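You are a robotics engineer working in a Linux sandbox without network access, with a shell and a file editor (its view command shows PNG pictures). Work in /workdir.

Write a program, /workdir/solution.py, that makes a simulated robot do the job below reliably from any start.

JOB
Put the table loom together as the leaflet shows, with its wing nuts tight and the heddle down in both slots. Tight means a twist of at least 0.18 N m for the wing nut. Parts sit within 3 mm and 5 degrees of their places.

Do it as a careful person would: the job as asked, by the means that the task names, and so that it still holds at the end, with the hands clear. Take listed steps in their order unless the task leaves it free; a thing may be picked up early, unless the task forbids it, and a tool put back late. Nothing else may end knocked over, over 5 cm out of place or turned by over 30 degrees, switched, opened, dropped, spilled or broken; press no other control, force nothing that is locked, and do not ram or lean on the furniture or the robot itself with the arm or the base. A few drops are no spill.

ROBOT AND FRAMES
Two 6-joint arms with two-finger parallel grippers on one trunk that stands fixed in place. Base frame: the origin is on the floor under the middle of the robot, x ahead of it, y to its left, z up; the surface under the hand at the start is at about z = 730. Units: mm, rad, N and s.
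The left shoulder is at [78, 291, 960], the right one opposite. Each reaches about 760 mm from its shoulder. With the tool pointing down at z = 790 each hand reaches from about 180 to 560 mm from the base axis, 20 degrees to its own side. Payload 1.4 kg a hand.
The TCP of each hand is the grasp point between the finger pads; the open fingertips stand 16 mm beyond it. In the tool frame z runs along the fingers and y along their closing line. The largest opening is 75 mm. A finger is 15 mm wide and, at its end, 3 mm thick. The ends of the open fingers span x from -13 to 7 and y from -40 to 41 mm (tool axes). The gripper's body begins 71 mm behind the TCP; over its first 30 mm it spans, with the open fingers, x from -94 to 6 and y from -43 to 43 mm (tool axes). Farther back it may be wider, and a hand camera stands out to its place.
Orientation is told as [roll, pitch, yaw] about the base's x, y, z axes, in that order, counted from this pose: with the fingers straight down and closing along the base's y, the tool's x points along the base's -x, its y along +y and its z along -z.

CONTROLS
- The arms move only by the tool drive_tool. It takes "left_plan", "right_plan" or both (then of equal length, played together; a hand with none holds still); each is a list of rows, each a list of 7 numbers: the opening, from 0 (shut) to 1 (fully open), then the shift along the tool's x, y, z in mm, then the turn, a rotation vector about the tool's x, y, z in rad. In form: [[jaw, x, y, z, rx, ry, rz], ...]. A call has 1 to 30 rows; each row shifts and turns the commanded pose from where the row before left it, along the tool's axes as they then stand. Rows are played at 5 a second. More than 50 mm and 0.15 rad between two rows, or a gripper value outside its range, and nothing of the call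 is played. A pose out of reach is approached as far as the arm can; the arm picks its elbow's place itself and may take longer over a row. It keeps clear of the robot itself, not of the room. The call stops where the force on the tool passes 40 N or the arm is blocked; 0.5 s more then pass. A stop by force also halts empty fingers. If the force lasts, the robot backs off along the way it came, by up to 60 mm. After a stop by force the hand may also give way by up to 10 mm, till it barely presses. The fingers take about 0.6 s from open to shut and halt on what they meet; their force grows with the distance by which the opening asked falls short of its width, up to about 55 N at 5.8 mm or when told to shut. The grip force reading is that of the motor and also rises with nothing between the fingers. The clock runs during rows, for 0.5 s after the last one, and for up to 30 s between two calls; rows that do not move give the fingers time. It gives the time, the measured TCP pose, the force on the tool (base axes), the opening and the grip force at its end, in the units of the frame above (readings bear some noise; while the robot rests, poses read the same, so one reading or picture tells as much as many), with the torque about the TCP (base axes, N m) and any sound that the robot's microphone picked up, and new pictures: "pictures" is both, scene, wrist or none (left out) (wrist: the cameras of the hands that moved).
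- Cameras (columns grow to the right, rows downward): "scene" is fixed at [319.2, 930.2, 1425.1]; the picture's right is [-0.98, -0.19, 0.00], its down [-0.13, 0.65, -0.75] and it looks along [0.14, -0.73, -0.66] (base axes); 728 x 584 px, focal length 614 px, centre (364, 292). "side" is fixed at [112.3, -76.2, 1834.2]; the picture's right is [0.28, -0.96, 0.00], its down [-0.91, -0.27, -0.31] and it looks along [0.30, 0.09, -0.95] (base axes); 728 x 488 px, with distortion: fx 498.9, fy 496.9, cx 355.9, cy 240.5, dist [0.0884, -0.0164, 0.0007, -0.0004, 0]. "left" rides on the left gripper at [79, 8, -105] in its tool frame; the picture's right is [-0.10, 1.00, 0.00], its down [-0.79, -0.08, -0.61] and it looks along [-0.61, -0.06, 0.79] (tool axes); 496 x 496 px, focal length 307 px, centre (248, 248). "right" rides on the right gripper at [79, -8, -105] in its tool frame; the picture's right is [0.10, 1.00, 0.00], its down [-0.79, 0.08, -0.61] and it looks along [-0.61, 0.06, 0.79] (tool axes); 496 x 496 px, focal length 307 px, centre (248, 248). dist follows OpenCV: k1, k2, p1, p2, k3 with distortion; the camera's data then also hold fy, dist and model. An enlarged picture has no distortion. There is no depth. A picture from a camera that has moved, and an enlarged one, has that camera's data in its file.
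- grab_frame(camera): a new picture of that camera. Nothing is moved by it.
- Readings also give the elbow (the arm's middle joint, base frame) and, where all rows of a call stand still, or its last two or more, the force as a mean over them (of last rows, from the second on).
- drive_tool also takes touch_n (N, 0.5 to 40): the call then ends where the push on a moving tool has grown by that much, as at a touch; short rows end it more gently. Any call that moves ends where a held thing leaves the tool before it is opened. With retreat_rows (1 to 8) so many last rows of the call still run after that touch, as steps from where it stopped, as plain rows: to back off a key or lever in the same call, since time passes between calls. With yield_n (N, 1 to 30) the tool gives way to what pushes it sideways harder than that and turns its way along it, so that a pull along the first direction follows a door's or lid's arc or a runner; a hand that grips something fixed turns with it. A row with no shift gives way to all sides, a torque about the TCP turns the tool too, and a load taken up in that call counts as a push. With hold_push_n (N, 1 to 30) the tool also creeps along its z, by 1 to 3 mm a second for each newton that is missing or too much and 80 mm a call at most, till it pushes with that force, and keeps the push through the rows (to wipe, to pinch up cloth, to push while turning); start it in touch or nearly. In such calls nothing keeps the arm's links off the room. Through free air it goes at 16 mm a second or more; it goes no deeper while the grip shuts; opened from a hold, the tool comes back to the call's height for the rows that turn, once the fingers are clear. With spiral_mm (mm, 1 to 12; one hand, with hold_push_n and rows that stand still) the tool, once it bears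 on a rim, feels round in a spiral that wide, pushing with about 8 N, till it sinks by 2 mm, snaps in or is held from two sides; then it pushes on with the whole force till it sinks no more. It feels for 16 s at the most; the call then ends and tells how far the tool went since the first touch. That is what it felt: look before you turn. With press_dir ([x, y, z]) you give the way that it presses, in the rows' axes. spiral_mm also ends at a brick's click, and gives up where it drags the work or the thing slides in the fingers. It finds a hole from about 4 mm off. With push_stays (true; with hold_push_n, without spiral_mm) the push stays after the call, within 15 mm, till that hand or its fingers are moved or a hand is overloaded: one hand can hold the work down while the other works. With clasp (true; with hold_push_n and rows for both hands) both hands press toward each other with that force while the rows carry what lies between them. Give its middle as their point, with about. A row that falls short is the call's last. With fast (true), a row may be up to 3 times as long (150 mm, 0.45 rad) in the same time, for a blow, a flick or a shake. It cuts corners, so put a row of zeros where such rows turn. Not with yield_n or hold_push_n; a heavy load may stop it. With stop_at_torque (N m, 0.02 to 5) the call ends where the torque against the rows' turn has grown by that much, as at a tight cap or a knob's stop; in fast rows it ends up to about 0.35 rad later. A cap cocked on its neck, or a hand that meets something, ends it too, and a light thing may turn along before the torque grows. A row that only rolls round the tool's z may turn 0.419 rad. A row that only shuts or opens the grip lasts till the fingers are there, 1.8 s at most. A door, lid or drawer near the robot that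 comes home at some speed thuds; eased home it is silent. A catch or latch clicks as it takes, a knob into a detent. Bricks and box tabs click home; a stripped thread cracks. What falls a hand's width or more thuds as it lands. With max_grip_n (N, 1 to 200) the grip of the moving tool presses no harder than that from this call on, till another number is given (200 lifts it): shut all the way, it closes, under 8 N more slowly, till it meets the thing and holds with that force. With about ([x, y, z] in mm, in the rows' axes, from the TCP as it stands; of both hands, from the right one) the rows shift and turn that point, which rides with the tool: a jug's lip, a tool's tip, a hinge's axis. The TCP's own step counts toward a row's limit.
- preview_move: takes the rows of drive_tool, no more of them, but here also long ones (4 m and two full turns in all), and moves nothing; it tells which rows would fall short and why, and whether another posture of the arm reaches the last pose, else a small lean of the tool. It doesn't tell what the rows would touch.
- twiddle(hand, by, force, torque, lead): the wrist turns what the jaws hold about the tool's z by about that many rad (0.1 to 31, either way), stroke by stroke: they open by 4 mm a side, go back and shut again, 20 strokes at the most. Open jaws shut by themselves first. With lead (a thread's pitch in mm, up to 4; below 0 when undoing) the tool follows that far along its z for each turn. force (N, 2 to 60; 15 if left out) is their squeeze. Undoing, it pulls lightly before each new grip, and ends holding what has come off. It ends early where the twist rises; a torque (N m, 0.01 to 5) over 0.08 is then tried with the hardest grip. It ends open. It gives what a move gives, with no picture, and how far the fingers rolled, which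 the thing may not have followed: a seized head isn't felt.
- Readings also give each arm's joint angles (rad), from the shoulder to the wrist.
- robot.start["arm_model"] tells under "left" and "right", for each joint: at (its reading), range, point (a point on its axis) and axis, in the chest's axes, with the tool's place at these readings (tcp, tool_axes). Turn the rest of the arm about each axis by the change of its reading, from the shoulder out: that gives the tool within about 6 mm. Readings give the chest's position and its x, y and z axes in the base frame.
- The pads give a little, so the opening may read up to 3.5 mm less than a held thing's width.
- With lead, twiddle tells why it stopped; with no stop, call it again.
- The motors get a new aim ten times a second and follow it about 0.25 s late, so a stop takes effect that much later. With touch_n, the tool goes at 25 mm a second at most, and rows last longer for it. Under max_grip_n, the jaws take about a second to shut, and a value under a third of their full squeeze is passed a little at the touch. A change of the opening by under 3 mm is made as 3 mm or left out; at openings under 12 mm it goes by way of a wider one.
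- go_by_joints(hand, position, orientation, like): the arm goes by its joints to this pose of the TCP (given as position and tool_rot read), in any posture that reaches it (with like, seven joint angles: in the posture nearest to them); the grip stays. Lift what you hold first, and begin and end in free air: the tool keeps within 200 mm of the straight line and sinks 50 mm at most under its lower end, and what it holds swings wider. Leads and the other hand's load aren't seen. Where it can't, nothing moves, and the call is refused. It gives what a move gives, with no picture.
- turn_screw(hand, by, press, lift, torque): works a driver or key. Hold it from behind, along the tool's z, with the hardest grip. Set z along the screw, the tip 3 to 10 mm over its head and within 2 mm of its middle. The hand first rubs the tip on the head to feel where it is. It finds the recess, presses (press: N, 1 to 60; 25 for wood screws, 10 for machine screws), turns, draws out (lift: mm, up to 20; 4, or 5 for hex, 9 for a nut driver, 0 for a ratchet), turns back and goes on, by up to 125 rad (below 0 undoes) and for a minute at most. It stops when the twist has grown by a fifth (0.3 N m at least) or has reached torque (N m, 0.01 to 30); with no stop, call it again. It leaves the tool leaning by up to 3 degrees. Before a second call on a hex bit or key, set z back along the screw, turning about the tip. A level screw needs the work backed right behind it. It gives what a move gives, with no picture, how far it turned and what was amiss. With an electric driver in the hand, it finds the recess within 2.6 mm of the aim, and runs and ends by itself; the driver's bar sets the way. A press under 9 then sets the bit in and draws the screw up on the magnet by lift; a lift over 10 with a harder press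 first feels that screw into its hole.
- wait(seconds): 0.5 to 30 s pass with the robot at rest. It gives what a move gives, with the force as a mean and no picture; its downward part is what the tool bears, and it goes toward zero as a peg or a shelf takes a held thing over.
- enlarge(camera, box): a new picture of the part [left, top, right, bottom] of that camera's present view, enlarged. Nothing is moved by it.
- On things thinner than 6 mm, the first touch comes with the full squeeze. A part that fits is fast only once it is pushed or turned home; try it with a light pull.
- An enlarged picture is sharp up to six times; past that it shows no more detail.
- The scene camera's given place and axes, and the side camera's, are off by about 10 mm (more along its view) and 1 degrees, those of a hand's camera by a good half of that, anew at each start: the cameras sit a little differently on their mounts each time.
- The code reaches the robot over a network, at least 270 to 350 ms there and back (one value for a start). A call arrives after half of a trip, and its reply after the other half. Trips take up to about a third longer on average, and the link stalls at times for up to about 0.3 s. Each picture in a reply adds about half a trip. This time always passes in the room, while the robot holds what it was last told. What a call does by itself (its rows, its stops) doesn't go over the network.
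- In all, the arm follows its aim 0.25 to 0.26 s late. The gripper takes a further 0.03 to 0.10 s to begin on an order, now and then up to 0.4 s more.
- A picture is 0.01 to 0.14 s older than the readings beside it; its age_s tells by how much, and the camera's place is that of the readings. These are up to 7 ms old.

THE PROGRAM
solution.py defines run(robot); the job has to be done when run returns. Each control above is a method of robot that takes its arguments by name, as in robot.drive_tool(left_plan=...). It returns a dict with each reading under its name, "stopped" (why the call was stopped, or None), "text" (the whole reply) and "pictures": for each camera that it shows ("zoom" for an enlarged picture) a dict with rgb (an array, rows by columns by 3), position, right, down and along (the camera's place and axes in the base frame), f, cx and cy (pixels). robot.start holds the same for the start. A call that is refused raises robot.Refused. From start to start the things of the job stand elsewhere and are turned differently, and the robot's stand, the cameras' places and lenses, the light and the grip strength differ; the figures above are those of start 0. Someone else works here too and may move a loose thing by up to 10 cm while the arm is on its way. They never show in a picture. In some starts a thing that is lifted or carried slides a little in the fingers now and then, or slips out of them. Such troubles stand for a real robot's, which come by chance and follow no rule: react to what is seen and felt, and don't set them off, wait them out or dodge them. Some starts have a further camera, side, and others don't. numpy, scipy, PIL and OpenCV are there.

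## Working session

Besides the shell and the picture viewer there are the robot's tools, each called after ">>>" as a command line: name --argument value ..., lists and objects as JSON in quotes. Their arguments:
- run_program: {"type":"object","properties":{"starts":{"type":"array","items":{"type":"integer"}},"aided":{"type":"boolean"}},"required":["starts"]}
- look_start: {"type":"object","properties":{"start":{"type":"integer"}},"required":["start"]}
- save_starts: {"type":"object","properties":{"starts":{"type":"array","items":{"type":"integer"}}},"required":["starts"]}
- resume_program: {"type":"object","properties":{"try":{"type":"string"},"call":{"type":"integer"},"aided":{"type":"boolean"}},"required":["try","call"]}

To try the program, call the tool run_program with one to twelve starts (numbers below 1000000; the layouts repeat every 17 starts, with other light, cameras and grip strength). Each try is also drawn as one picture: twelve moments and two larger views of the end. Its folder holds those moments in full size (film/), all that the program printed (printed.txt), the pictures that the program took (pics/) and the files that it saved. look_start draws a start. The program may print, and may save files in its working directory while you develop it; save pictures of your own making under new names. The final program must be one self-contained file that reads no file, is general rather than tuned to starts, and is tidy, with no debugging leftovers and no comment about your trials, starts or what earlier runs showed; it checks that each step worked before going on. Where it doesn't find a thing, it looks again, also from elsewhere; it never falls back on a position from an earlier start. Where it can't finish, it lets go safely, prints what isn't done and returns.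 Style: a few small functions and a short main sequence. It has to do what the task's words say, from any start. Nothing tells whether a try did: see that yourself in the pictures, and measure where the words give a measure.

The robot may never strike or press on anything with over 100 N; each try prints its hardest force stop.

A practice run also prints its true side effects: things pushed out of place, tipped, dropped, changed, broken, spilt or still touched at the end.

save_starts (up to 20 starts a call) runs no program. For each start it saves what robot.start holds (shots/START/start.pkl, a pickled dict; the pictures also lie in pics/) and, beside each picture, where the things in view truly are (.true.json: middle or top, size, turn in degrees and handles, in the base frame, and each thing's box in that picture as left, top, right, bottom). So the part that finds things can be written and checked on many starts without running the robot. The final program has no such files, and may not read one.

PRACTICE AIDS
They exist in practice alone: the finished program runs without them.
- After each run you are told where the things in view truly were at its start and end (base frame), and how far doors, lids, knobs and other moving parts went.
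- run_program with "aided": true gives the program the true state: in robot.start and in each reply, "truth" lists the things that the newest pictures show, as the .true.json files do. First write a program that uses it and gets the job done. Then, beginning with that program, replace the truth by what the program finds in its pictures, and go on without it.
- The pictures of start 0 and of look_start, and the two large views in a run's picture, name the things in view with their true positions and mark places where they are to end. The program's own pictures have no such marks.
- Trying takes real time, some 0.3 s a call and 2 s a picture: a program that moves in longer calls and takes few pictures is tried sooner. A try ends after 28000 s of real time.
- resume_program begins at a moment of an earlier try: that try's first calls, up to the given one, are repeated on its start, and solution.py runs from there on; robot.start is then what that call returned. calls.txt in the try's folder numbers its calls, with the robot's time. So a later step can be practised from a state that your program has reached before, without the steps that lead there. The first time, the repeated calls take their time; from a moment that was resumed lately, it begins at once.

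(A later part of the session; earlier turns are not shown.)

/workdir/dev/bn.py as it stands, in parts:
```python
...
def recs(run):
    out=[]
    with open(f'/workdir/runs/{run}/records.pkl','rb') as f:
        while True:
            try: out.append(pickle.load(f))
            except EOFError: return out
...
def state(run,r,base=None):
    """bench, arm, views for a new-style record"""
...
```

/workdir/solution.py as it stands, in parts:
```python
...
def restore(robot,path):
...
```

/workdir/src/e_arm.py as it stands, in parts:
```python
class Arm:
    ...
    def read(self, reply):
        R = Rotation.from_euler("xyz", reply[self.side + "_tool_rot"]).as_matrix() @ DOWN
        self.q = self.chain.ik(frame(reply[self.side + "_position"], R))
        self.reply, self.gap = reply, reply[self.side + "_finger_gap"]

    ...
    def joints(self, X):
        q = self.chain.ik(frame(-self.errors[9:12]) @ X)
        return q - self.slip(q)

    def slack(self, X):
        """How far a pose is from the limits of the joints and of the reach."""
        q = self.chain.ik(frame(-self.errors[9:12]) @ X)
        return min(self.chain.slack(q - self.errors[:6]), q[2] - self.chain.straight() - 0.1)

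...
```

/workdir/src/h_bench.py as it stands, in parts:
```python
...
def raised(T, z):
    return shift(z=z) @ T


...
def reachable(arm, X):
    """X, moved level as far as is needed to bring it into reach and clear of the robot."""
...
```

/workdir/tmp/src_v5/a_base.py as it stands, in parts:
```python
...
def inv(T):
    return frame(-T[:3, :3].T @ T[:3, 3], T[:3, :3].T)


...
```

```bash
cd /workdir; awk '/^#11[89] |^#12[0-9] |^#13[0-9] /{f=1} /^#14[0-9] /{f=0} f' runs/040_start1714/replies.txt | grep -E "^(#|right_(pos|tool|joint|force)|stopped|right hand)" | paste - - - - - | sed 's/right_//g' | cut -c1-250; sed -n 95,103p runs/040_start1714/notes.txt | cut -c1-200; sed -n 119,126p runs/040_start1714/calls.txt | cut -c1-300
```

```text
#119 drive_tool [('plan', 4), ('max_grip_n', 200)]	position: [421.3, -367.0, 745.7]	tool_rot: [0.023, -0.079, 0.024]	force: [1.3, 0.6, 2.3]	joint angles: [-0.176, 0.754, 0.0, 1.763, 0.552, 1.532, -0.201]
#120 drive_tool [('plan', 7)]	position: [419.3, -367.0, 776.2]	tool_rot: [0.025, -0.067, 0.024]	force: [-0.1, 0.0, -1.9]	joint angles: [-0.178, 0.689, 0.0, 1.735, 0.658, 1.532, -0.201]
#121 drive_tool [('plan', 3), ('max_grip_n', 200)]	position: [419.4, -367.1, 776.3]	tool_rot: [0.025, -0.067, 0.023]	force: [-0.2, 0.2, -2.0]	joint angles: [-0.178, 0.689, 0.0, 1.735, 0.66, 1.532, -0.201]
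#122 drive_tool [('plan', 30)]	position: [569.5, -33.7, 900.7]	tool_rot: [0.188, 0.126, -1.562]	force: [-13.1, -6.2, -5.3]	joint angles: [0.4, 1.108, 0.0, 0.496, 1.314, 1.529, 1.977]
#123 drive_tool [('plan', 2)]	position: [576.9, -30.2, 904.4]	tool_rot: [0.22, 0.138, -1.557]	force: [-10.9, -5.8, -4.9]	joint angles: [0.4, 1.119, 0.0, 0.471, 1.295, 1.529, 1.977]
#126 drive_tool [('plan', 20)]	position: [529.7, -82.8, 813.5]	tool_rot: [-0.065, 0.021, -1.576]	force: [5.7, 2.0, 0.5]	joint angles: [0.34, 1.154, 0.0, 0.716, 1.326, 1.529, 1.915]
#129 drive_tool [('plan', 25)]	position: [552.3, -76.6, 830.9]	tool_rot: [0.014, 0.046, -1.59]	force: [6.7, 2.0, 7.4]	joint angles: [0.339, 1.178, 0.0, 0.6, 1.333, 1.534, 1.93]
#132 drive_tool [('plan', 30)]	position: [549.4, -77.7, 830.7]	tool_rot: [0.007, 0.042, -1.572]	force: [5.0, 0.6, 8.2]	joint angles: [0.337, 1.175, 0.0, 0.607, 1.339, 1.532, 1.909]
#135 drive_tool [('plan', 30)]	position: [554.4, -76.1, 831.4]	tool_rot: [0.025, 0.044, -1.578]	force: [8.0, 1.3, 8.8]	joint angles: [0.339, 1.183, 0.0, 0.588, 1.332, 1.538, 1.916]
#136 drive_tool [('plan', 4)]	position: [553.9, -76.2, 830.9]	tool_rot: [0.025, 0.045, -1.578]	force: [4.2, 1.0, 9.4]	joint angles: [0.339, 1.18, 0.0, 0.6, 1.325, 1.536, 1.916]
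#139 drive_tool [('plan', 30)]	position: [552.0, -75.7, 831.5]	tool_rot: [0.014, 0.042, -1.576]	force: [6.5, 0.4, 7.4]	joint angles: [0.34, 1.189, 0.0, 0.576, 1.347, 1.536, 1.916]
gripped 22.8 24.0
lifted 22.8
   held 0.62 [ 0.45  0.61  0.81  0.15 -0.21  0.01] 22.8
   bed 0.77 [-3.27  5.01  4.03 -0.82  0.08  0.26]
  show 20
   held 0.53 [0.7  0.52 0.43 0.09 0.23 0.01] 22.8
   bed 0.66 [ 5.13 -1.02  0.04 -0.13 -0.43 -0.43]
  show 21
stroke riser 0 [  8.84 -31.46 -18.2   -7.02  -1.62   0.47] [-18.2 -18.2] F [5.7, 2.0, 0.5] err [ 0.6  0.4 -0.3  7. ]
119 314.1 s drive_tool
120 316.3 s drive_tool
121 317.7 s drive_tool
122 324.5 s drive_tool
123 325.8 s drive_tool
124 326.1 s grab_frame
125 326.6 s enlarge
126 332.1 s drive_tool
```

```bash
cd /workdir; cat > dev/t5.py <<'EOF'
exec(open('/workdir/dev/bn.py').read())
run='040_start1714'; R=[r for r in recs(run) if r['tag']=='measure' and 120<r['call']<140]
b=restore(None,f'runs/{run}/bench111.pkl'); arm=b.arms[1]; print(arm.errors, arm.chain.high)
r=R[0]
for z in (119,73,59,46):
    X=raised(r['target'],z)@inv(r['held']); print(z,X[:3,3],arm.joints(X),arm.slack(X),(reachable(arm,X)-X)[:3,3])
for r in R:
    b,arm,v=state(run,r); print(v[0].q, v[0].tool[:3,3], v[0].tool[:3,2])
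EOF
python dev/t5.py; grep -A24 "^#12[236] " runs/040_start1714/replies.txt | grep -v "^left\|^chest" | cut -c1-200 | head -40
```

```text
[ 0.01 -0.   -0.    0.07  0.04  0.01  0.    0.    0.    6.95  3.28 -1.01 -3.14 -3.37  0.43 -0.   -0.01 -0.01] [3.02 2.06 3.05 1.54 3.11 2.06]
119 [545.49 -76.31 885.8 ] [0.34 1.23 0.24 1.59 1.53 1.92] -0.1 [-3.63 -1.67  0.  ]
73 [545.49 -76.31 839.8 ] [0.34 1.11 0.68 1.28 1.53 1.92] 0.12289059796697252 [0. 0. 0.]
59 [545.49 -76.31 825.8 ] [0.34 1.11 0.73 1.22 1.53 1.92] 0.13704114666074907 [0. 0. 0.]
46 [545.49 -76.31 812.8 ] [0.34 1.11 0.77 1.18 1.53 1.92] 0.13704114666074907 [0. 0. 0.]
[0.4  1.12 0.47 1.29 1.53 1.98] [568.32 -33.54 892.79] [ 0.16  0.08 -0.98]
[0.34 1.15 0.72 1.33 1.53 1.91] [519.9  -86.17 807.92] [-0.12 -0.04 -0.99]
[0.34 1.18 0.6  1.34 1.53 1.93] [542.73 -79.89 823.8 ] [-0.04 -0.01 -1.  ]
[0.34 1.17 0.61 1.34 1.53 1.91] [539.58 -80.94 823.85] [-0.05 -0.02 -1.  ]
[0.34 1.18 0.6  1.32 1.54 1.92] [544.26 -79.29 823.26] [-0.04 -0.01 -1.  ]
#122 drive_tool [('right_plan', 30)]
clock: 324.5
right_position: [569.5, -33.7, 900.7]
right_tool_rot: [0.188, 0.126, -1.562]
right_force: [-13.1, -6.2, -5.3]
right_wrist_torque: [0.34, -0.86, 0.07]
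right_finger_gap: 22.8
right_gripper_force: 51.7
right_joint angles: [0.4, 1.108, 0.0, 0.496, 1.314, 1.529, 1.977]
right_elbow: [296.0, -200.1, 1077.9]
right joints allow a turn about the tool's z of: [0.0, 0.0]
#123 drive_tool [('right_plan', 2)]
clock: 325.8
right_position: [576.9, -30.2, 904.4]
right_tool_rot: [0.22, 0.138, -1.557]
right_force: [-10.9, -5.8, -4.9]
right_wrist_torque: [0.41, -0.94, 0.04]
right_finger_gap: 22.8
right_gripper_force: 52.4
right_joint angles: [0.4, 1.119, 0.0, 0.471, 1.295, 1.529, 1.977]
right_elbow: [297.0, -200.1, 1074.9]
right joints allow a turn about the tool's z of: [0.0, 0.0]
#126 drive_tool [('right_plan', 20)]
clock: 332.1
right_position: [529.7, -82.8, 813.5]
right_tool_rot: [-0.065, 0.021, -1.576]
right_force: [5.7, 2.0, 0.5]
right_wrist_torque: [-0.01, 0.03, -0.01]
right_finger_gap: 22.8
right_gripper_force: 52.2
right_joint angles: [0.34, 1.154, 0.0, 0.716, 1.326, 1.529, 1.915]
right_elbow: [306.0, -213.0, 1067.0]
right joints allow a turn about the tool's z of: [0.0, -0.349]
#129 drive_tool [('right_plan', 25)]
clock: 339.3
```

```bash
cd /workdir && wc -l src/*.py && cat src/a_base.py src/b_shape.py src/b_tparts.py
```

```text
   87 src/a_base.py
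   13 src/a_debug.py
  100 src/b_shape.py
   51 src/b_tparts.py
  183 src/c_vision.py
   63 src/d_chain.py
  112 src/e_arm.py
   63 src/f_calib.py
  110 src/g_find.py
  228 src/h_bench.py
  141 src/i_plan.py
  297 src/j_work.py
  107 src/k_nuts.py
  103 src/l_far.py
   77 src/m_main.py
 1735 total
"""Puts the table loom together.

Both hand cameras find the parts by colour and measure them by fitting their outlines.
Views of the bed calibrate the arms. Each part is then picked, lined up by sight, put
in its place and checked. Units: mm, rad, N. A pose is a 4 x 4 matrix in the base frame.
"""
from contextlib import suppress
from functools import cache
from itertools import islice, product

import cv2
import numpy as np
from scipy.optimize import least_squares, linear_sum_assignment
from scipy.spatial import ConvexHull
from scipy.spatial.transform import Rotation

TABLE = 730.0
PI = np.pi
DOWN = np.diag([-1.0, 1.0, -1.0])


class Trouble(Exception):
    """A step did not work out."""


# ---------------------------------------------------------------- poses

def rot(v):
    return cv2.Rodrigues(np.asarray(v, float))[0]


def rotvec(T):
    return Rotation.from_matrix(T[:3, :3]).as_rotvec()


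def frame(p=(0, 0, 0), R=np.eye(3)):
    T = np.eye(4)
    T[:3, :3], T[:3, 3] = R, p
    return T


def shift(x=0.0, y=0.0, z=0.0, yaw=0.0):
    return frame((x, y, z), rot((0, 0, yaw)))


def inv(T):
    return frame(-T[:3, :3].T @ T[:3, 3], T[:3, :3].T)


def apply(T, p):
    return np.asarray(p, float) @ T[:3, :3].T + T[:3, 3]


def twist(d):
    return frame(d[:3], rot(d[3:]))


def untwist(T):
    return np.r_[T[:3, 3], rotvec(T)]


def wrap(angle, period=2 * PI):
    return (angle + period / 2) % period - period / 2


def yaw_of(T):
    return np.arctan2(T[1, 0], T[0, 0])


def norm(v):
    return np.linalg.norm(v, axis=-1)


def tool_pose(p, yaw, tilt=0.0):
    """Fingers down, the camera looking toward yaw; tilt swings the fingers that way too."""
    return frame(p, rot((0, 0, yaw)) @ rot((0, -tilt, 0)) @ DOWN)


def camera_pose(picture):
    axes = np.array([picture["right"], picture["down"], picture["along"]]).T
    return frame(picture["position"], Rotation.from_matrix(axes).as_matrix())


def between(A, B, t):
    return frame(A[:3, 3] + t * (B[:3, 3] - A[:3, 3]), A[:3, :3] @ rot(t * rotvec(inv(A) @ B)))


# ---------------------------------------------------------------- shapes

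def box(x, y, z):
    return np.array(list(product(x, y, z)), float)


def prism(outline, axis, span):
    return np.array([np.insert(np.array(p, float), axis, s) for p in outline for s in span])


def lathe(profile, at=(0, 0), sides=16):
    angles = np.arange(sides) * 2 * PI / sides
    return np.array([(at[0] + r * np.cos(a), at[1] + r * np.sin(a), z) for r, z in profile for a in angles])


def slab(x, y, z, radius):
    """A box about the z axis whose upper and lower edges are rounded."""
    insets = radius * (1 - np.cos(np.arange(4) * PI / 6))
    return np.vstack([box((a - x, x - a), (a - y, y - a), (z[0] + b, z[1] - b)) for a, b in zip(insets, insets[::-1])])


def peg(at, top, radius=2.95):
    return lathe([(radius, 2), (radius, top - 2.5), (0.65 * radius, top)], at, 12)


def solid_edges(corners, step):
    """Face planes of a convex solid and points on its edges: place, direction, two normals, weight."""
    hull, rows = ConvexHull(corners), []
    normals = hull.equations[:, :3]
    for i, (triangle, neighbours) in enumerate(zip(hull.simplices, hull.neighbors)):
        for k, j in enumerate(neighbours):
            if j > i and normals[i] @ normals[j] < 0.9999:
                a, b = corners[np.delete(triangle, k)]
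                length = norm(b - a)
                count = max(1, round(length / step))
                rows += [np.r_[a + (b - a) * (t + 0.5) / count, (b - a) / length, normals[i], normals[j],
                               min(1, length / step)] for t in range(count)]
    return np.unique(hull.equations.round(4), axis=0), np.array(rows)


class Shape:
    """A union of convex solids. Holes add a rim to look for; plain solids only hide and collide."""

    def __init__(self, solids, holes=(), plain=(), step=3.0):
        self.solids, self.makeup = [*solids, *plain], (solids, holes, plain)
        self.planes, edges = zip(*(solid_edges(s, step) for s in self.solids))
        self.skin = np.vstack([e[:, :3] for e in edges])
        self.radius = norm(self.skin).max()
        rows = [self.uncovered(e, k) for k, e in enumerate(edges[:len(solids)])]
        angles = np.arange(16) * PI / 8
        c, s, o = np.cos(angles), np.sin(angles), np.zeros(16)
        rows += [np.c_[x + r * c, y + r * s, z + o, -s, c, o, o, o, o + 1, o, o, o - 1, o + 1] for x, y, z, r in holes]
        self.points, self.along, self.left, self.right, weight = np.split(np.vstack(rows), [3, 6, 9, 12], axis=1)
        self.weight, self.sharp = weight[:, 0], (self.left * self.right).sum(1) < 0.8

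    def uncovered(self, e, own):
        for P in self.planes[:own] + self.planes[own + 1:]:
            depth = e[:, :3] @ P[:, :3].T + P[:, 3]
            parallel = np.maximum(e[:, 6:9] @ P[:, :3].T, e[:, 9:12] @ P[:, :3].T) > 0.9
            flush = ((np.abs(depth) < 0.02) & parallel).any(1)
            e = e[depth.max(1) > np.where(flush, 0.02, -0.02)]
        return e

    def hides(self, eye, points, margin=0.0):
        ray = points - eye
        hit, end = np.zeros(len(points), bool), 1 - 1 / norm(ray)
        for P in self.planes:
            rate = ray @ P[:, :3].T
            t = (margin - P[:, :3] @ eye - P[:, 3]) / np.where(np.abs(rate) < 1e-9, 1e-9, rate)
            enter, leave = np.where(rate < 0, t, 0).max(1), np.where(rate >= 0, t, np.inf).min(1)
            hit |= enter < np.minimum(leave - 1e-3, end)
        return hit

    def distance(self, points, far=30.0):
        """Least distance of the points from this shape, at most far; negative inside."""
        best = far
        for corners, P in zip(self.solids, self.planes):
            near = points[((points > corners.min(0) - best) & (points < corners.max(0) + best)).all(1)]
            if len(near):
                best = min(best, (near @ P[:, :3].T + P[:, 3]).max(1).min())
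        return best


def joined(items):
    """One shape made of several, each at its pose."""
    solids, holes, plain = [], [], []
    for shape, T in items:
        solids += [apply(T, s) for s in shape.makeup[0]]
        holes += [(*apply(T, h[:3]), h[3]) for h in shape.makeup[1]]
        plain += [apply(T, s) for s in shape.makeup[2]]
    return Shape(solids, holes, plain, step=4)


def clearance(a, A, b, B):
    D = inv(A) @ B
    if norm(D[:3, 3]) > a.radius + b.radius + 30:
        return 30.0
    return min(a.distance(apply(D, b.skin)), b.distance(apply(inv(D), a.skin)))


SIDES = (-1, 1)
STAND = 8.0
BOLTS = [(105 * a, 85 * b) for a in SIDES for b in SIDES]
SHAPES = {
    "bed": Shape([slab(129.85, 109.75, (1.3, 20), 2.7), *(peg(at, 79.5) for at in BOLTS),
                  *(peg((66 * a, -39), 33.5, 2.2) for a in SIDES), prism([(0, -109), (8, -97), (-8, -97)], 2, (19, 20.1))],
                 [(*at, z, 3) for at in BOLTS for z in (20.2, 65.75)], step=4),
    "bed top": Shape([box((-129.2, 129.2), (-109.2, 109.2), (18.5, 19))], step=4),
    "shuttle": Shape([box((-62.3, 62.3), (-13, 13), (0, 16)), box((-37, 37), (-14, 14), (0, 17)),
                      *(prism([(58 * a, 3.6 * b), (58 * a, 13 * b), (66 * a, 13 * b), (77.5 * a, 9.2 * b), (77.5 * a, 5 * b)],
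                              2, (0, 16)) for a in SIDES for b in SIDES)], step=2.5),
    "riser": Shape([lathe([(11.5, 0), (12, 0.5), (12, 13.5), (11.5, 14)], sides=32)], [(0, 0, 13.8, 3.7)], step=2),
    "rail": Shape([box((-99.8, 99.8), (-11.9, 11.9), (0, 17.8)), *(peg((16 * a, 0), 32) for a in SIDES)],
                  [(85 * a, 0, 17.8, 3.55) for a in SIDES]),
    "beam": Shape([box((-120, 120), (-13, 13), (0, 16))], [(105 * a, 0, 16, 3.55) for a in SIDES],
                  [box((-66, 66), (-2.8, 2.8), (15, 22.5))]),
    "nut": Shape([lathe([(7.5, 0), (6.6, 9.8)], sides=24),
                  *(prism([(5 * a, 0.9), (11.9 * a, 3.2), (16.5 * a, 11.1), (15.4 * a, 18), (10.6 * a, 18),
                           (5.5 * a, 9.5)], 1, (-1.66, 1.66)) for a in SIDES)], [(0, 0, 9.8, 3.3)], step=1.2),
    "block": Shape([box((-25, 25), (-11, 11), (0, 28)),
                    *(prism([(4.6 * a, 27), (25 * a, 27), (25 * a, 28), (20 * a, 42), (7 * a, 42), (4.6 * a, 39)],
                            1, (-11, 11)) for a in SIDES)], step=2),
    "heddle": Shape([box((-116, 116), (-3.8, 3.8), (51, 68)), box((-81, 81), (-3, 3), (0, 9.5)),
                     *(box((80.5 * a, 88.7 * a), (-3, 3), (0, 52)) for a in SIDES)],
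                    plain=[box((-81, 81), (-1, 1), (1, 52))]),
    "stand": Shape([box((-80, 80), (-25, 25), (0, 8))], plain=[box((-70, 70), (-17, 17), (7, 26))]),
}
SHAPES["loom"] = SHAPES["bed top"]
SHAPES["heddle on stand"] = joined([(SHAPES["heddle"], np.eye(4)), (SHAPES["stand"], shift(z=-STAND))])


@cache
def hand_shape(gap, with_camera=False):
    """The gripper in its tool frame: two fingers, their racks and the body."""
    tip = [(5.8, 0, 14.7), (5.5, 2.9, 14.7), (-4.9, 0, 14.7), (-4.9, 2.9, 14.7), (-17.3, 0, 0.9)]
    waist = [(6.9, 0.4, -12.9), (6.4, 7.4, -12.9), (-27.8, 0.4, -12.9), (-23.8, 5.9, -12.9)]
    root = [(9.2, 1.5, -46.1), (7.3, 20.4, -46.1), (-53.8, 1.5, -46.1), (-45.8, 16.3, -46.1)]
    heel = [(10, 1.5, -58), (8, 23, -58), (-60, 1.5, -58), (-60, 23, -58)]
    parts = [[np.array([(x, s * (gap / 2 + y), z) for x, y, z in part]) for s in SIDES]
             for part in (tip + waist, waist + root, root + heel)]
    wide = max(45, gap / 2 + 30)
    body = [box((-94, 8), (-wide, wide), (-101, -57)), box((-80, -8), (-36, 36), (-200, -100))]
    camera = [prism([(91, -101), (72, -116), (105, -119), (86, -134)], 1, (-22, 22)), box((-9, 85), (-14, 14), (-134, -118))]
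    return Shape(parts[0] + parts[1], plain=parts[2] + body + camera * with_camera, step=2.5)


def hand_of(view, shape):
    hand = hand_shape(round(view.gap))
    return [] if shape is hand else [(hand, view.tool, 1.0)]
```

```bash
cd /workdir && cat src/e_arm.py src/d_chain.py src/h_bench.py
```

```text
class Arm:
    """An arm with its camera. Poses are true ones: the calibrated errors are allowed for."""
    FRICTION = np.array([3.5, 11, 8, 6, 3, 6]) * 1e-3
    SPREAD = np.r_[[0.015] * 3, [0.05] * 3, [0.003] * 3, 13, 4, 4, 3, 3, 6, [0.007] * 3]
    GUARD = np.array([(x, y * s, z, r) for s in SIDES for x, y, z, r in  # balls that the robot keeps off itself
                      [(-6, 42, -7, 17), (-5, 46, -53, 25), (-83, 51, -56, 21), (-2, 46, -76, 25),
                       (110, 12, -118, 0), (-42, 0, -137, 47), (-33, 0, -192, 39)]])

    def __init__(self, robot, side):
        self.robot, self.side, self.chain = robot, side, Chain(robot.start, side)
        self.errors = np.zeros(18)  # joint offsets, flex of the pitch joints, foot, camera mount
        self.jaw = self.jaw_sent = 1.0
        self.lead, self.white = np.zeros(6), np.zeros(3)
        self.read(robot.start)
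        self.optics = robot.start["pictures"][side]
        self.lens = inv(self.chain.fk(self.q)) @ camera_pose(self.optics)
        self.anchor()

    def read(self, reply):
        R = Rotation.from_euler("xyz", reply[self.side + "_tool_rot"]).as_matrix() @ DOWN
        self.q = self.chain.ik(frame(reply[self.side + "_position"], R))
        self.reply, self.gap = reply, reply[self.side + "_finger_gap"]

    def anchor(self):
        """Takes the present reading as the goal."""
        self.goal, self.command = self.q, self.chain.fk(self.q)

    def trim(self):
        """After a move through free air: takes up most of the lasting error between command and reading."""
        self.command = between(self.command, self.chain.fk(self.q + self.lead), 0.6)

    def slip(self, q):
        return self.errors[:6] + np.r_[0, self.errors[6:9], 0, 0] * self.chain.levers(q)

    def pose(self, q=None):
        q = self.q if q is None else q
        return frame(self.errors[9:12]) @ self.chain.fk(q + self.slip(q))

    def mount(self):
        return self.lens @ twist(self.errors[12:])

    def joints(self, X):
        q = self.chain.ik(frame(-self.errors[9:12]) @ X)
        return q - self.slip(q)

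    def slack(self, X):
        """How far a pose is from the limits of the joints and of the reach."""
        q = self.chain.ik(frame(-self.errors[9:12]) @ X)
        return min(self.chain.slack(q - self.errors[:6]), q[2] - self.chain.straight() - 0.1)

    def leeway(self, X):
        """How far the robot reckons the hand to be from its shelf and from this arm's foot."""
        if X[0, 3] > 400:
            return 100.0
        c = apply(self.chain.fk(self.joints(X)), self.GUARD[:, :3])
        gaps = np.array([(c[:, 0] - 156, c[:, 2] - 863), (norm(c[:, :2] - self.chain.foot[:2]) - 60, c[:, 2] - 1025)])
        return (np.hypot(*np.maximum(gaps, 0).swapaxes(0, 1)) + np.minimum(gaps.max(1), 0) - self.GUARD[:, 3]).min()

    def row(self, q):
        moving = np.abs(q - self.goal) > 4e-4
        self.lead = np.where(moving, np.sign(q - self.goal) * self.FRICTION, self.lead)
        last, self.command, self.goal = self.command, self.chain.fk(q + self.lead), q
        return [float(v) for v in (self.jaw, *untwist(inv(last) @ self.command))]

    def follow(self, path, rest=1, swing=0.105, **options):
        """Sets the fingers, then drives through joint goals, leading each joint by its friction. True if not stopped."""
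        rows = [[float(self.jaw)] + [0.0] * 6] if self.jaw != self.jaw_sent else []
        self.jaw_sent = self.jaw
        for q in np.clip([*path, *[path[-1]] * rest], self.chain.low + 0.03, self.chain.high - 0.03):
            start, step = self.goal, inv(self.chain.fk(self.goal)) @ self.chain.fk(q)
            way = 300 * abs(q[0] - start[0]) + norm(step[:3, 3])
            count = int(max(way / 320, np.abs(q - start).max(), norm(rotvec(step))) / swing) + 1
            rows += [self.row(start + (q - start) * (i + 1) / count) for i in range(count)]
        return all(self.drive(rows[i:i + 30], **options) for i in range(0, len(rows), 30))

    def drive(self, rows, **options):
        try:
            self.read(self.robot.drive_tool(**{self.side + "_plan": rows}, **options))
        except self.robot.Refused as refusal:
            self.anchor()
            raise Trouble(f"a move was refused ({refusal})") from refusal
        if self.reply["stopped"] or "out of reach" in self.reply["text"]:
            note("HALT", self.reply["stopped"], [l for l in self.reply["text"].split("\n") if "reach" in l])  #dbg
            self.anchor()
            return False
        return True

    def straight(self, start, end, step=10.0):
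        count = int(max(norm(end[:3, 3] - start[:3, 3]) / step, norm(rotvec(inv(start) @ end)) / 0.1)) + 1
        return [self.joints(between(start, end, (i + 1) / count)) for i in range(count)]

    def move(self, X, step=10.0, **options):
        """Goes to a pose along a straight line, step mm in a row."""
        return self.follow(self.straight(self.pose(self.goal), X, step), **options)

    def miss(self):
        """The way from where the tool is to its goal."""
        return (self.pose(self.goal) - self.pose())[:3, 3]

    def grip(self, width, force=200):
        self.jaw = float(np.clip(width / 75, 0, 1))
        self.follow([self.goal], rest=2, max_grip_n=force)

    def snap(self, box=None):
        if box is None:
            picture = self.robot.grab_frame(camera=self.side)["pictures"][self.side]
        else:
            picture = self.robot.enlarge(camera=self.side, box=[int(v) for v in box])["pictures"]["zoom"]
        self.q = self.chain.ik(camera_pose(picture) @ inv(self.lens))
        return picture


# ---------------------------------------------------------------- arms

class Chain:
    """An arm's kinematics: base yaw, three pitch joints, wrist yaw and roll."""
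    JOINTS = [0, 1, 3, 4, 5, 6]
    AXES = np.eye(3)[[2, 1, 1, 1, 0, 2]]
    ZERO = np.array([0, 0, 0, 0, PI / 2, 0])

    def __init__(self, start, side):
        model = start["arm_model"][side]
        chest = frame(start["chest position"], np.array(start["chest axes"]).T)
        self.low, self.high = np.array(model["range"])[self.JOINTS].T
        self.links, T = [], np.eye(4)
        sense = model["axis"][0][2]
        angles = (np.array(model["at"])[self.JOINTS] - self.ZERO) * (sense, 1, 1, 1, sense, sense)
        used = [(1, 1, 1), (1, 0, 1), (0, 0, 1), (1, 0, 1), (0, 0, 1), (0, 0, 0)]
        for point, axis, angle, mask in zip(np.array(model["point"])[self.JOINTS], self.AXES, angles, used):
            self.links.append(apply(inv(T), point) * mask)
            T = T @ frame(self.links[-1], rot(axis * angle))
        self.tool = frame(apply(inv(T), model["tcp"]))
        self.chest, self.foot = chest, apply(chest, self.links[0])
        self.low[2] = self.straight()

    def frames(self, q):
        out = [self.chest]
        for link, axis, angle in zip(self.links, self.AXES, q - self.ZERO):
            out.append(out[-1] @ frame(link, rot(axis * angle)))
        return out[1:]

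    def fk(self, q):
        return self.frames(q)[-1] @ self.tool

    def ik(self, X):
        """Joint angles for a pose; beyond the reach the elbow comes out straight."""
        W = inv(self.chest) @ X @ inv(self.tool)
        x, y, z = W[:3, 3] - self.links[0]
        base = np.arctan2(y, x)
        R = rot((0, 0, -base)) @ W[:3, :3]
        pitch = np.arctan2(R[0, 2], R[2, 2]) % (2 * PI)
        r = np.hypot(x, y) - self.links[1][0] - self.links[4][2] * np.sin(pitch)
        z -= self.links[1][2] + self.links[4][2] * np.cos(pitch)
        upper, fore = norm(self.links[2]), norm(self.links[3])
        bend = np.arccos(np.clip((r * r + z * z - upper ** 2 - fore ** 2) / (2 * upper * fore), -1, 1))
        shoulder = np.arctan2(r, z) - np.arctan2(fore * np.sin(bend), upper + fore * np.cos(bend))
        elbow = bend + self.straight()
        return np.array([base, shoulder, elbow, pitch - shoulder - elbow,
                         PI / 2 - np.arcsin(R[1, 2]), np.arctan2(R[1, 0], R[1, 1])])

    def straight(self):
        return np.arctan2(-self.links[3][0], self.links[3][2])

    def slack(self, q):
        """How far the joints are from their limits and the elbow from straight."""
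        return min((q - self.low).min(), (self.high - q).min(), (q[2] - self.straight() - 0.2) / 2)

    def levers(self, q):
        """The lever of the hand's weight about each joint, in units of 100 mm."""
        frames = self.frames(q)
        centre = apply(frames[-1], self.tool[:3, 3] * (0, 0, 0.4))
        arms = [(F[:3, :3] @ axis, centre - F[:3, 3]) for F, axis in zip(frames, self.AXES)]
        return np.array([a[1] * d[0] - a[0] * d[1] for a, d in arms]) / 100


# ---------------------------------------------------------------- the bench

SURVEY = [(215, 400, 1000, 0), (370, 400, 1020, 0.1), (430, 370, 1060, 0.45),
          (430, 130, 1060, 0.45), (360, 130, 1010, 0.1), (215, 130, 1000, 0)]
BED_VIEWS = [(330, 0, 0), (290, 1.3, 0), (300, 0, 0.5), (360, -0.6, 0.2), (290, -1.3, 0)]
CRUISE = TABLE + 118


def raised(T, z):
    return shift(z=z) @ T


def flat(T, z=TABLE):
    return shift(*T[:2, 3], z, yaw_of(T))


def turns(count):
    return np.array([shift(yaw=2 * PI * i / count) for i in range(count)])


def nearest(kind, T, old):
    """Of the poses that look the same as T, the one nearest to the old one."""
    change = yaw_of(old) - yaw_of(T)
    return T @ shift(yaw=change if kind == "riser" else change - wrap(change, PI))


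def reachable(arm, X):
    """X, moved level as far as is needed to bring it into reach and clear of the robot."""
    inward = (arm.chain.foot - X[:3, 3])[:2]
    for _ in range(50):
        q = arm.joints(X)
        if q[2] < arm.chain.straight() + 0.2 or q[3] > arm.chain.high[3] - 0.05:
            X = shift(*(4 * np.sign(q[1]) * inward / norm(inward))) @ X
        elif arm.leeway(X) < 6:
            X = shift(4) @ X
        else:
            break
    return X


def view_pose(arm, target, distance, roll=0.0, lean=0.0):
    """A tool pose from which the camera has the target in the clear part of its picture."""
    out = target - arm.chain.foot
    for more in np.arange(0, 1.0, 0.1):
        R = rot((0, 0, np.arctan2(out[1], out[0]))) @ rot((0, -lean - more, 0)) @ rot((0, 0, roll)) @ DOWN
        X = frame(target - R @ (arm.lens[:3, 3] + distance * np.array([-0.34, 0, 0.94])), R)
        if arm.slack(X) > 0.08:
            return X


def look(arm, T=None, half=None):
    """A view from where the arm is; with T, an enlarged one that reaches half mm around T."""
    if T is None:
        return View(arm, arm.snap())
    x, y, z = apply(inv(arm.pose() @ arm.mount()), T[:3, 3])
    size = np.clip(arm.optics["f"] * half / z, 42, 248)
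    u = np.clip(np.array([x, y]) / z * arm.optics["f"] + 248, size, 496 - size)
    return View(arm, arm.snap(np.r_[u - size, u + size]))


class Part:
    """A thing on the table: its kind, its pose, and its seat on the bed once it is there."""

    def __init__(self, kind, pose):
        self.kind, self.shape, self.pose = kind, SHAPES[kind], pose
        self.seat, self.tight, self.moves = None, False, 0


class Bench:
    """The arms and all that is known about the things in front of them."""

    def __init__(self, robot):
        self.arms = [Arm(robot, "left"), Arm(robot, "right")]
        self.parts, self.bed = [], Part("bed", np.eye(4))
        self.loom, self.bare, self.mishaps = self.bed.shape, None, []
        self.busy, self.carried = None, None  # the arm over the table; the plan for what it holds

    def loose(self, *kinds):
        return [p for p in self.parts if p.seat is None and p.kind in (kinds or COUNTS)]

    def seated(self, *kinds):
        return [p for p in self.parts if p.seat is not None and p.kind in (kinds or COUNTS)]

    def things(self, *but):
        """Shape, pose and a margin of doubt for the bed, the parts and the heddle's stand."""
        stands = [(SHAPES["stand"], flat(p.pose), 1.0) for p in self.loose("heddle") if p not in but]
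        return stands + [(p.shape, p.pose, 1.0) for p in (self.bed, *self.parts) if p not in but]

    def set_bed(self, T):
        self.bed.pose = flat(T)
        for part in self.seated():
            part.pose = self.bed.pose @ part.seat

    def fix(self, part, seat):
        """Notes that a part is in a seat, or with None that it is not. Firm ones serve as landmarks."""
        part.seat = seat
        self.set_bed(self.bed.pose)
        firm = [(p.shape, p.seat) for p in self.seated("shuttle", "riser", "rail", "beam", "block")]
        self.loom = joined([(self.bed.shape, np.eye(4)), *firm])

    def lose(self, part):
        self.parts.remove(part)
        self.fix(part, None)
        raise Trouble(f"the {part.kind} is not where it should be")

    def doubt(self, arm, X):
        """What speaks against a pose: the mishaps that the arm has had in or near it."""
        return sum(2 * np.exp(-(norm((X - M)[:2, 3]) / 40) ** 2 - (norm(rotvec(inv(M) @ X)) / 0.4) ** 2)
                   for other, M in self.mishaps if other is arm)

    def park(self, arm):
        side = np.sign(arm.chain.foot[1])
        self.travel(arm, tool_pose((200, 430 * side, 1000), 0.6 * side))
        self.busy = None

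    def travel(self, arm, X):
        """Goes to X over everything on the table."""
        if self.busy not in (None, arm):
            self.park(self.busy)
        self.busy = arm
        load = [apply(self.carried.held, self.carried.part.shape.skin)] if self.carried else []
        points = np.vstack([*hand_shape(75, True).solids, *load])

        def high(T):
            return reachable(arm, raised(T, max(0, CRUISE - apply(T, points)[:, 2].min())))

        for _ in range(3):
            start = arm.pose(arm.goal)
            a, b = arm.joints(high(start)), arm.joints(high(X))
            across = [arm.joints(high(arm.pose(q))) for q in np.linspace(a, b, int(np.abs(b - a).max() / 0.085) + 2)]
            if arm.follow(arm.straight(start, high(start), 25) + across[1:] + arm.straight(high(X), X, 25)):
                return arm.trim()
            if arm.reply["stopped"]:
                break
            if norm((arm.pose() - X)[:3, 3]) < 20:
                return
        raise Trouble("the arm was stopped on its way")

    def views(self, arm, poses):
        found = []
        for X in poses:
            if X is not None:
                self.travel(arm, reachable(arm, X))
                found.append(look(arm))
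        return found

    def survey(self, arm, attempt):
        """Views of an arm's half of the table; each attempt takes them from somewhat elsewhere."""
        side, ahead, aside = np.sign(arm.chain.foot[1]), 25 - 25 * np.cos(2 * attempt), 30 * np.sin(1.2 * attempt)
        arm.jaw = 1.0
        return self.views(arm, [tool_pose((x + ahead, y * side + 50 + aside, z), 0, tilt) for x, y, z, tilt in SURVEY])

    def circle_bed(self, arm, ways):
        return self.views(arm, [view_pose(arm, self.bed.pose[:3, 3] + (0, 0, 18), *way) for way in ways])

    def spot_bed(self, views):
        """Finds the bed by its colours, turned as nearly as before as its outline allows."""
        kind = "loom" if self.seated("rail") else "bed top"
        spots = candidates(kind, views, TABLE, 1)
        if not spots:
            raise Trouble("the bed is not found")
        T = spots[0][0]
        if self.bare is not None:
            T = T @ shift(yaw=PI / 2 * round((yaw_of(self.bed.pose) - yaw_of(T)) / (PI / 2)))
        return flat(fit(views, SHAPES[kind], T, (20, 20, 1, 0.004, 0.004, 0.2), None, (), (30, 24, 18, 12), LOOKS[kind][0])[0])

    def calibrate(self, views):
        """Calibrates the arms and their cameras on the bare bed, and so finds its exact pose."""
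        hands = []
        for arm in self.arms:
            own = [v for v in views if v.arm is arm]
            arm.white = white_of(own)
            hands += [s for _, s in sorted(map(hand_sight, own), key=lambda r: -r[0])[:2]]
        self.set_bed(self.spot_bed(views))
        views = views + [view for arm in self.arms[::-1] for view in self.circle_bed(arm, BED_VIEWS)]
        for ways in (turns(4)[:2], turns(1), turns(1)):
            sights, bed = max(((bed_sights(views, T), T) for T in self.bed.pose @ ways), key=lambda r: len(r[0]))
            if len(sights) < 6:
                raise Trouble("the bed is not found")
            bed = adjust(self.arms, bed, sights, hands)
            for view in views:
                view.update()
            self.set_bed(facing(views, bed))
            note("bed", self.bed.pose[:2, 3], 57.3 * yaw_of(self.bed.pose), len(sights))  #dbg
        if min(sum(view.arm is arm for view, *_ in sights) for arm in self.arms) < 4:
            raise Trouble("a camera does not show the bed well enough")

    def locate(self, views, hiding=()):
        """The bed's pose as these views show it, with their small errors of height and tilt."""
        others = [*((p.shape, p.pose, 1.5) for p in self.seated("nut", "heddle")), *hiding]
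        T, quality, _ = search(views, self.loom, self.bed.pose, (4, 4, 3, 0.012, 0.012, 0.012), (12, 12, 0, 0, 0, 0.024),
                               frame(views[0].tool[:3, 3]), others)
        note("   bed", quality, untwist(inv(self.bed.pose) @ T) * DEG)  #dbg
        record("locate", self, views, hiding=[(o[1]) for o in hiding], result=T, quality=quality)  #dbg
        if quality < 0.3:
            show(views[0], [(self.loom, T)])  #dbg
            raise Trouble("the bed is not where it was")
        self.set_bed(T)
        return T

    def refind_bed(self, views):
        """Finds the bed again, near its last place or else where its colours are."""
        view = best_views(views, "bed", self.bed.pose, 1)
        spread, span = (12, 12, 5, 0.02, 0.02, 0.06), (16, 16, 0, 0, 0, 0.07)
        fits = [search(view, self.loom, T, spread, span) for T in (self.bed.pose, self.spot_bed(views))]
        self.set_bed(max(fits, key=lambda r: r[2])[0])
        self.locate(view)

    def explore(self, attempt):
        """Looks the table over for the bed, the loose parts and bare places."""
        for arm in self.arms:
            self.park(arm)
        views = [view for arm in self.arms for view in self.survey(arm, attempt)]
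        if self.bare is None:
            self.calibrate(views)
        else:
            views += self.circle_bed(self.busy, BED_VIEWS[:3])
            self.refind_bed(views)
        self.parts = [p for p in self.parts if p.pose[2, 3] > TABLE + 15]
        bed, free = silhouette([(self.bed.shape, self.bed.pose)], GRID, 0), 1 - silhouette(self.things(self.bed), GRID, 0)
        for level, area in (TABLE, 1 - bed), (TABLE + 20, bed):  # what is missing on the table may have fallen on the bed
            wanted = {kind: count - sum(p.kind == kind for p in self.parts) for kind, count in COUNTS.items()}
            self.parts += [Part(kind, T) for kind, T in find(views, wanted, free * area, level)]
        table = overhead(views, "table", GRID, TABLE) - overhead(views, "edge", GRID, TABLE) / 2
        self.bare = np.maximum(cv2.GaussianBlur(table, (0, 0), 1) > 0.45, silhouette(self.things(), GRID, 22))
        cv2.imwrite(f"bare{attempt}.png", np.uint8(self.bare * 255 - 100 * silhouette(self.things(), GRID, 0)))  #dbg
```

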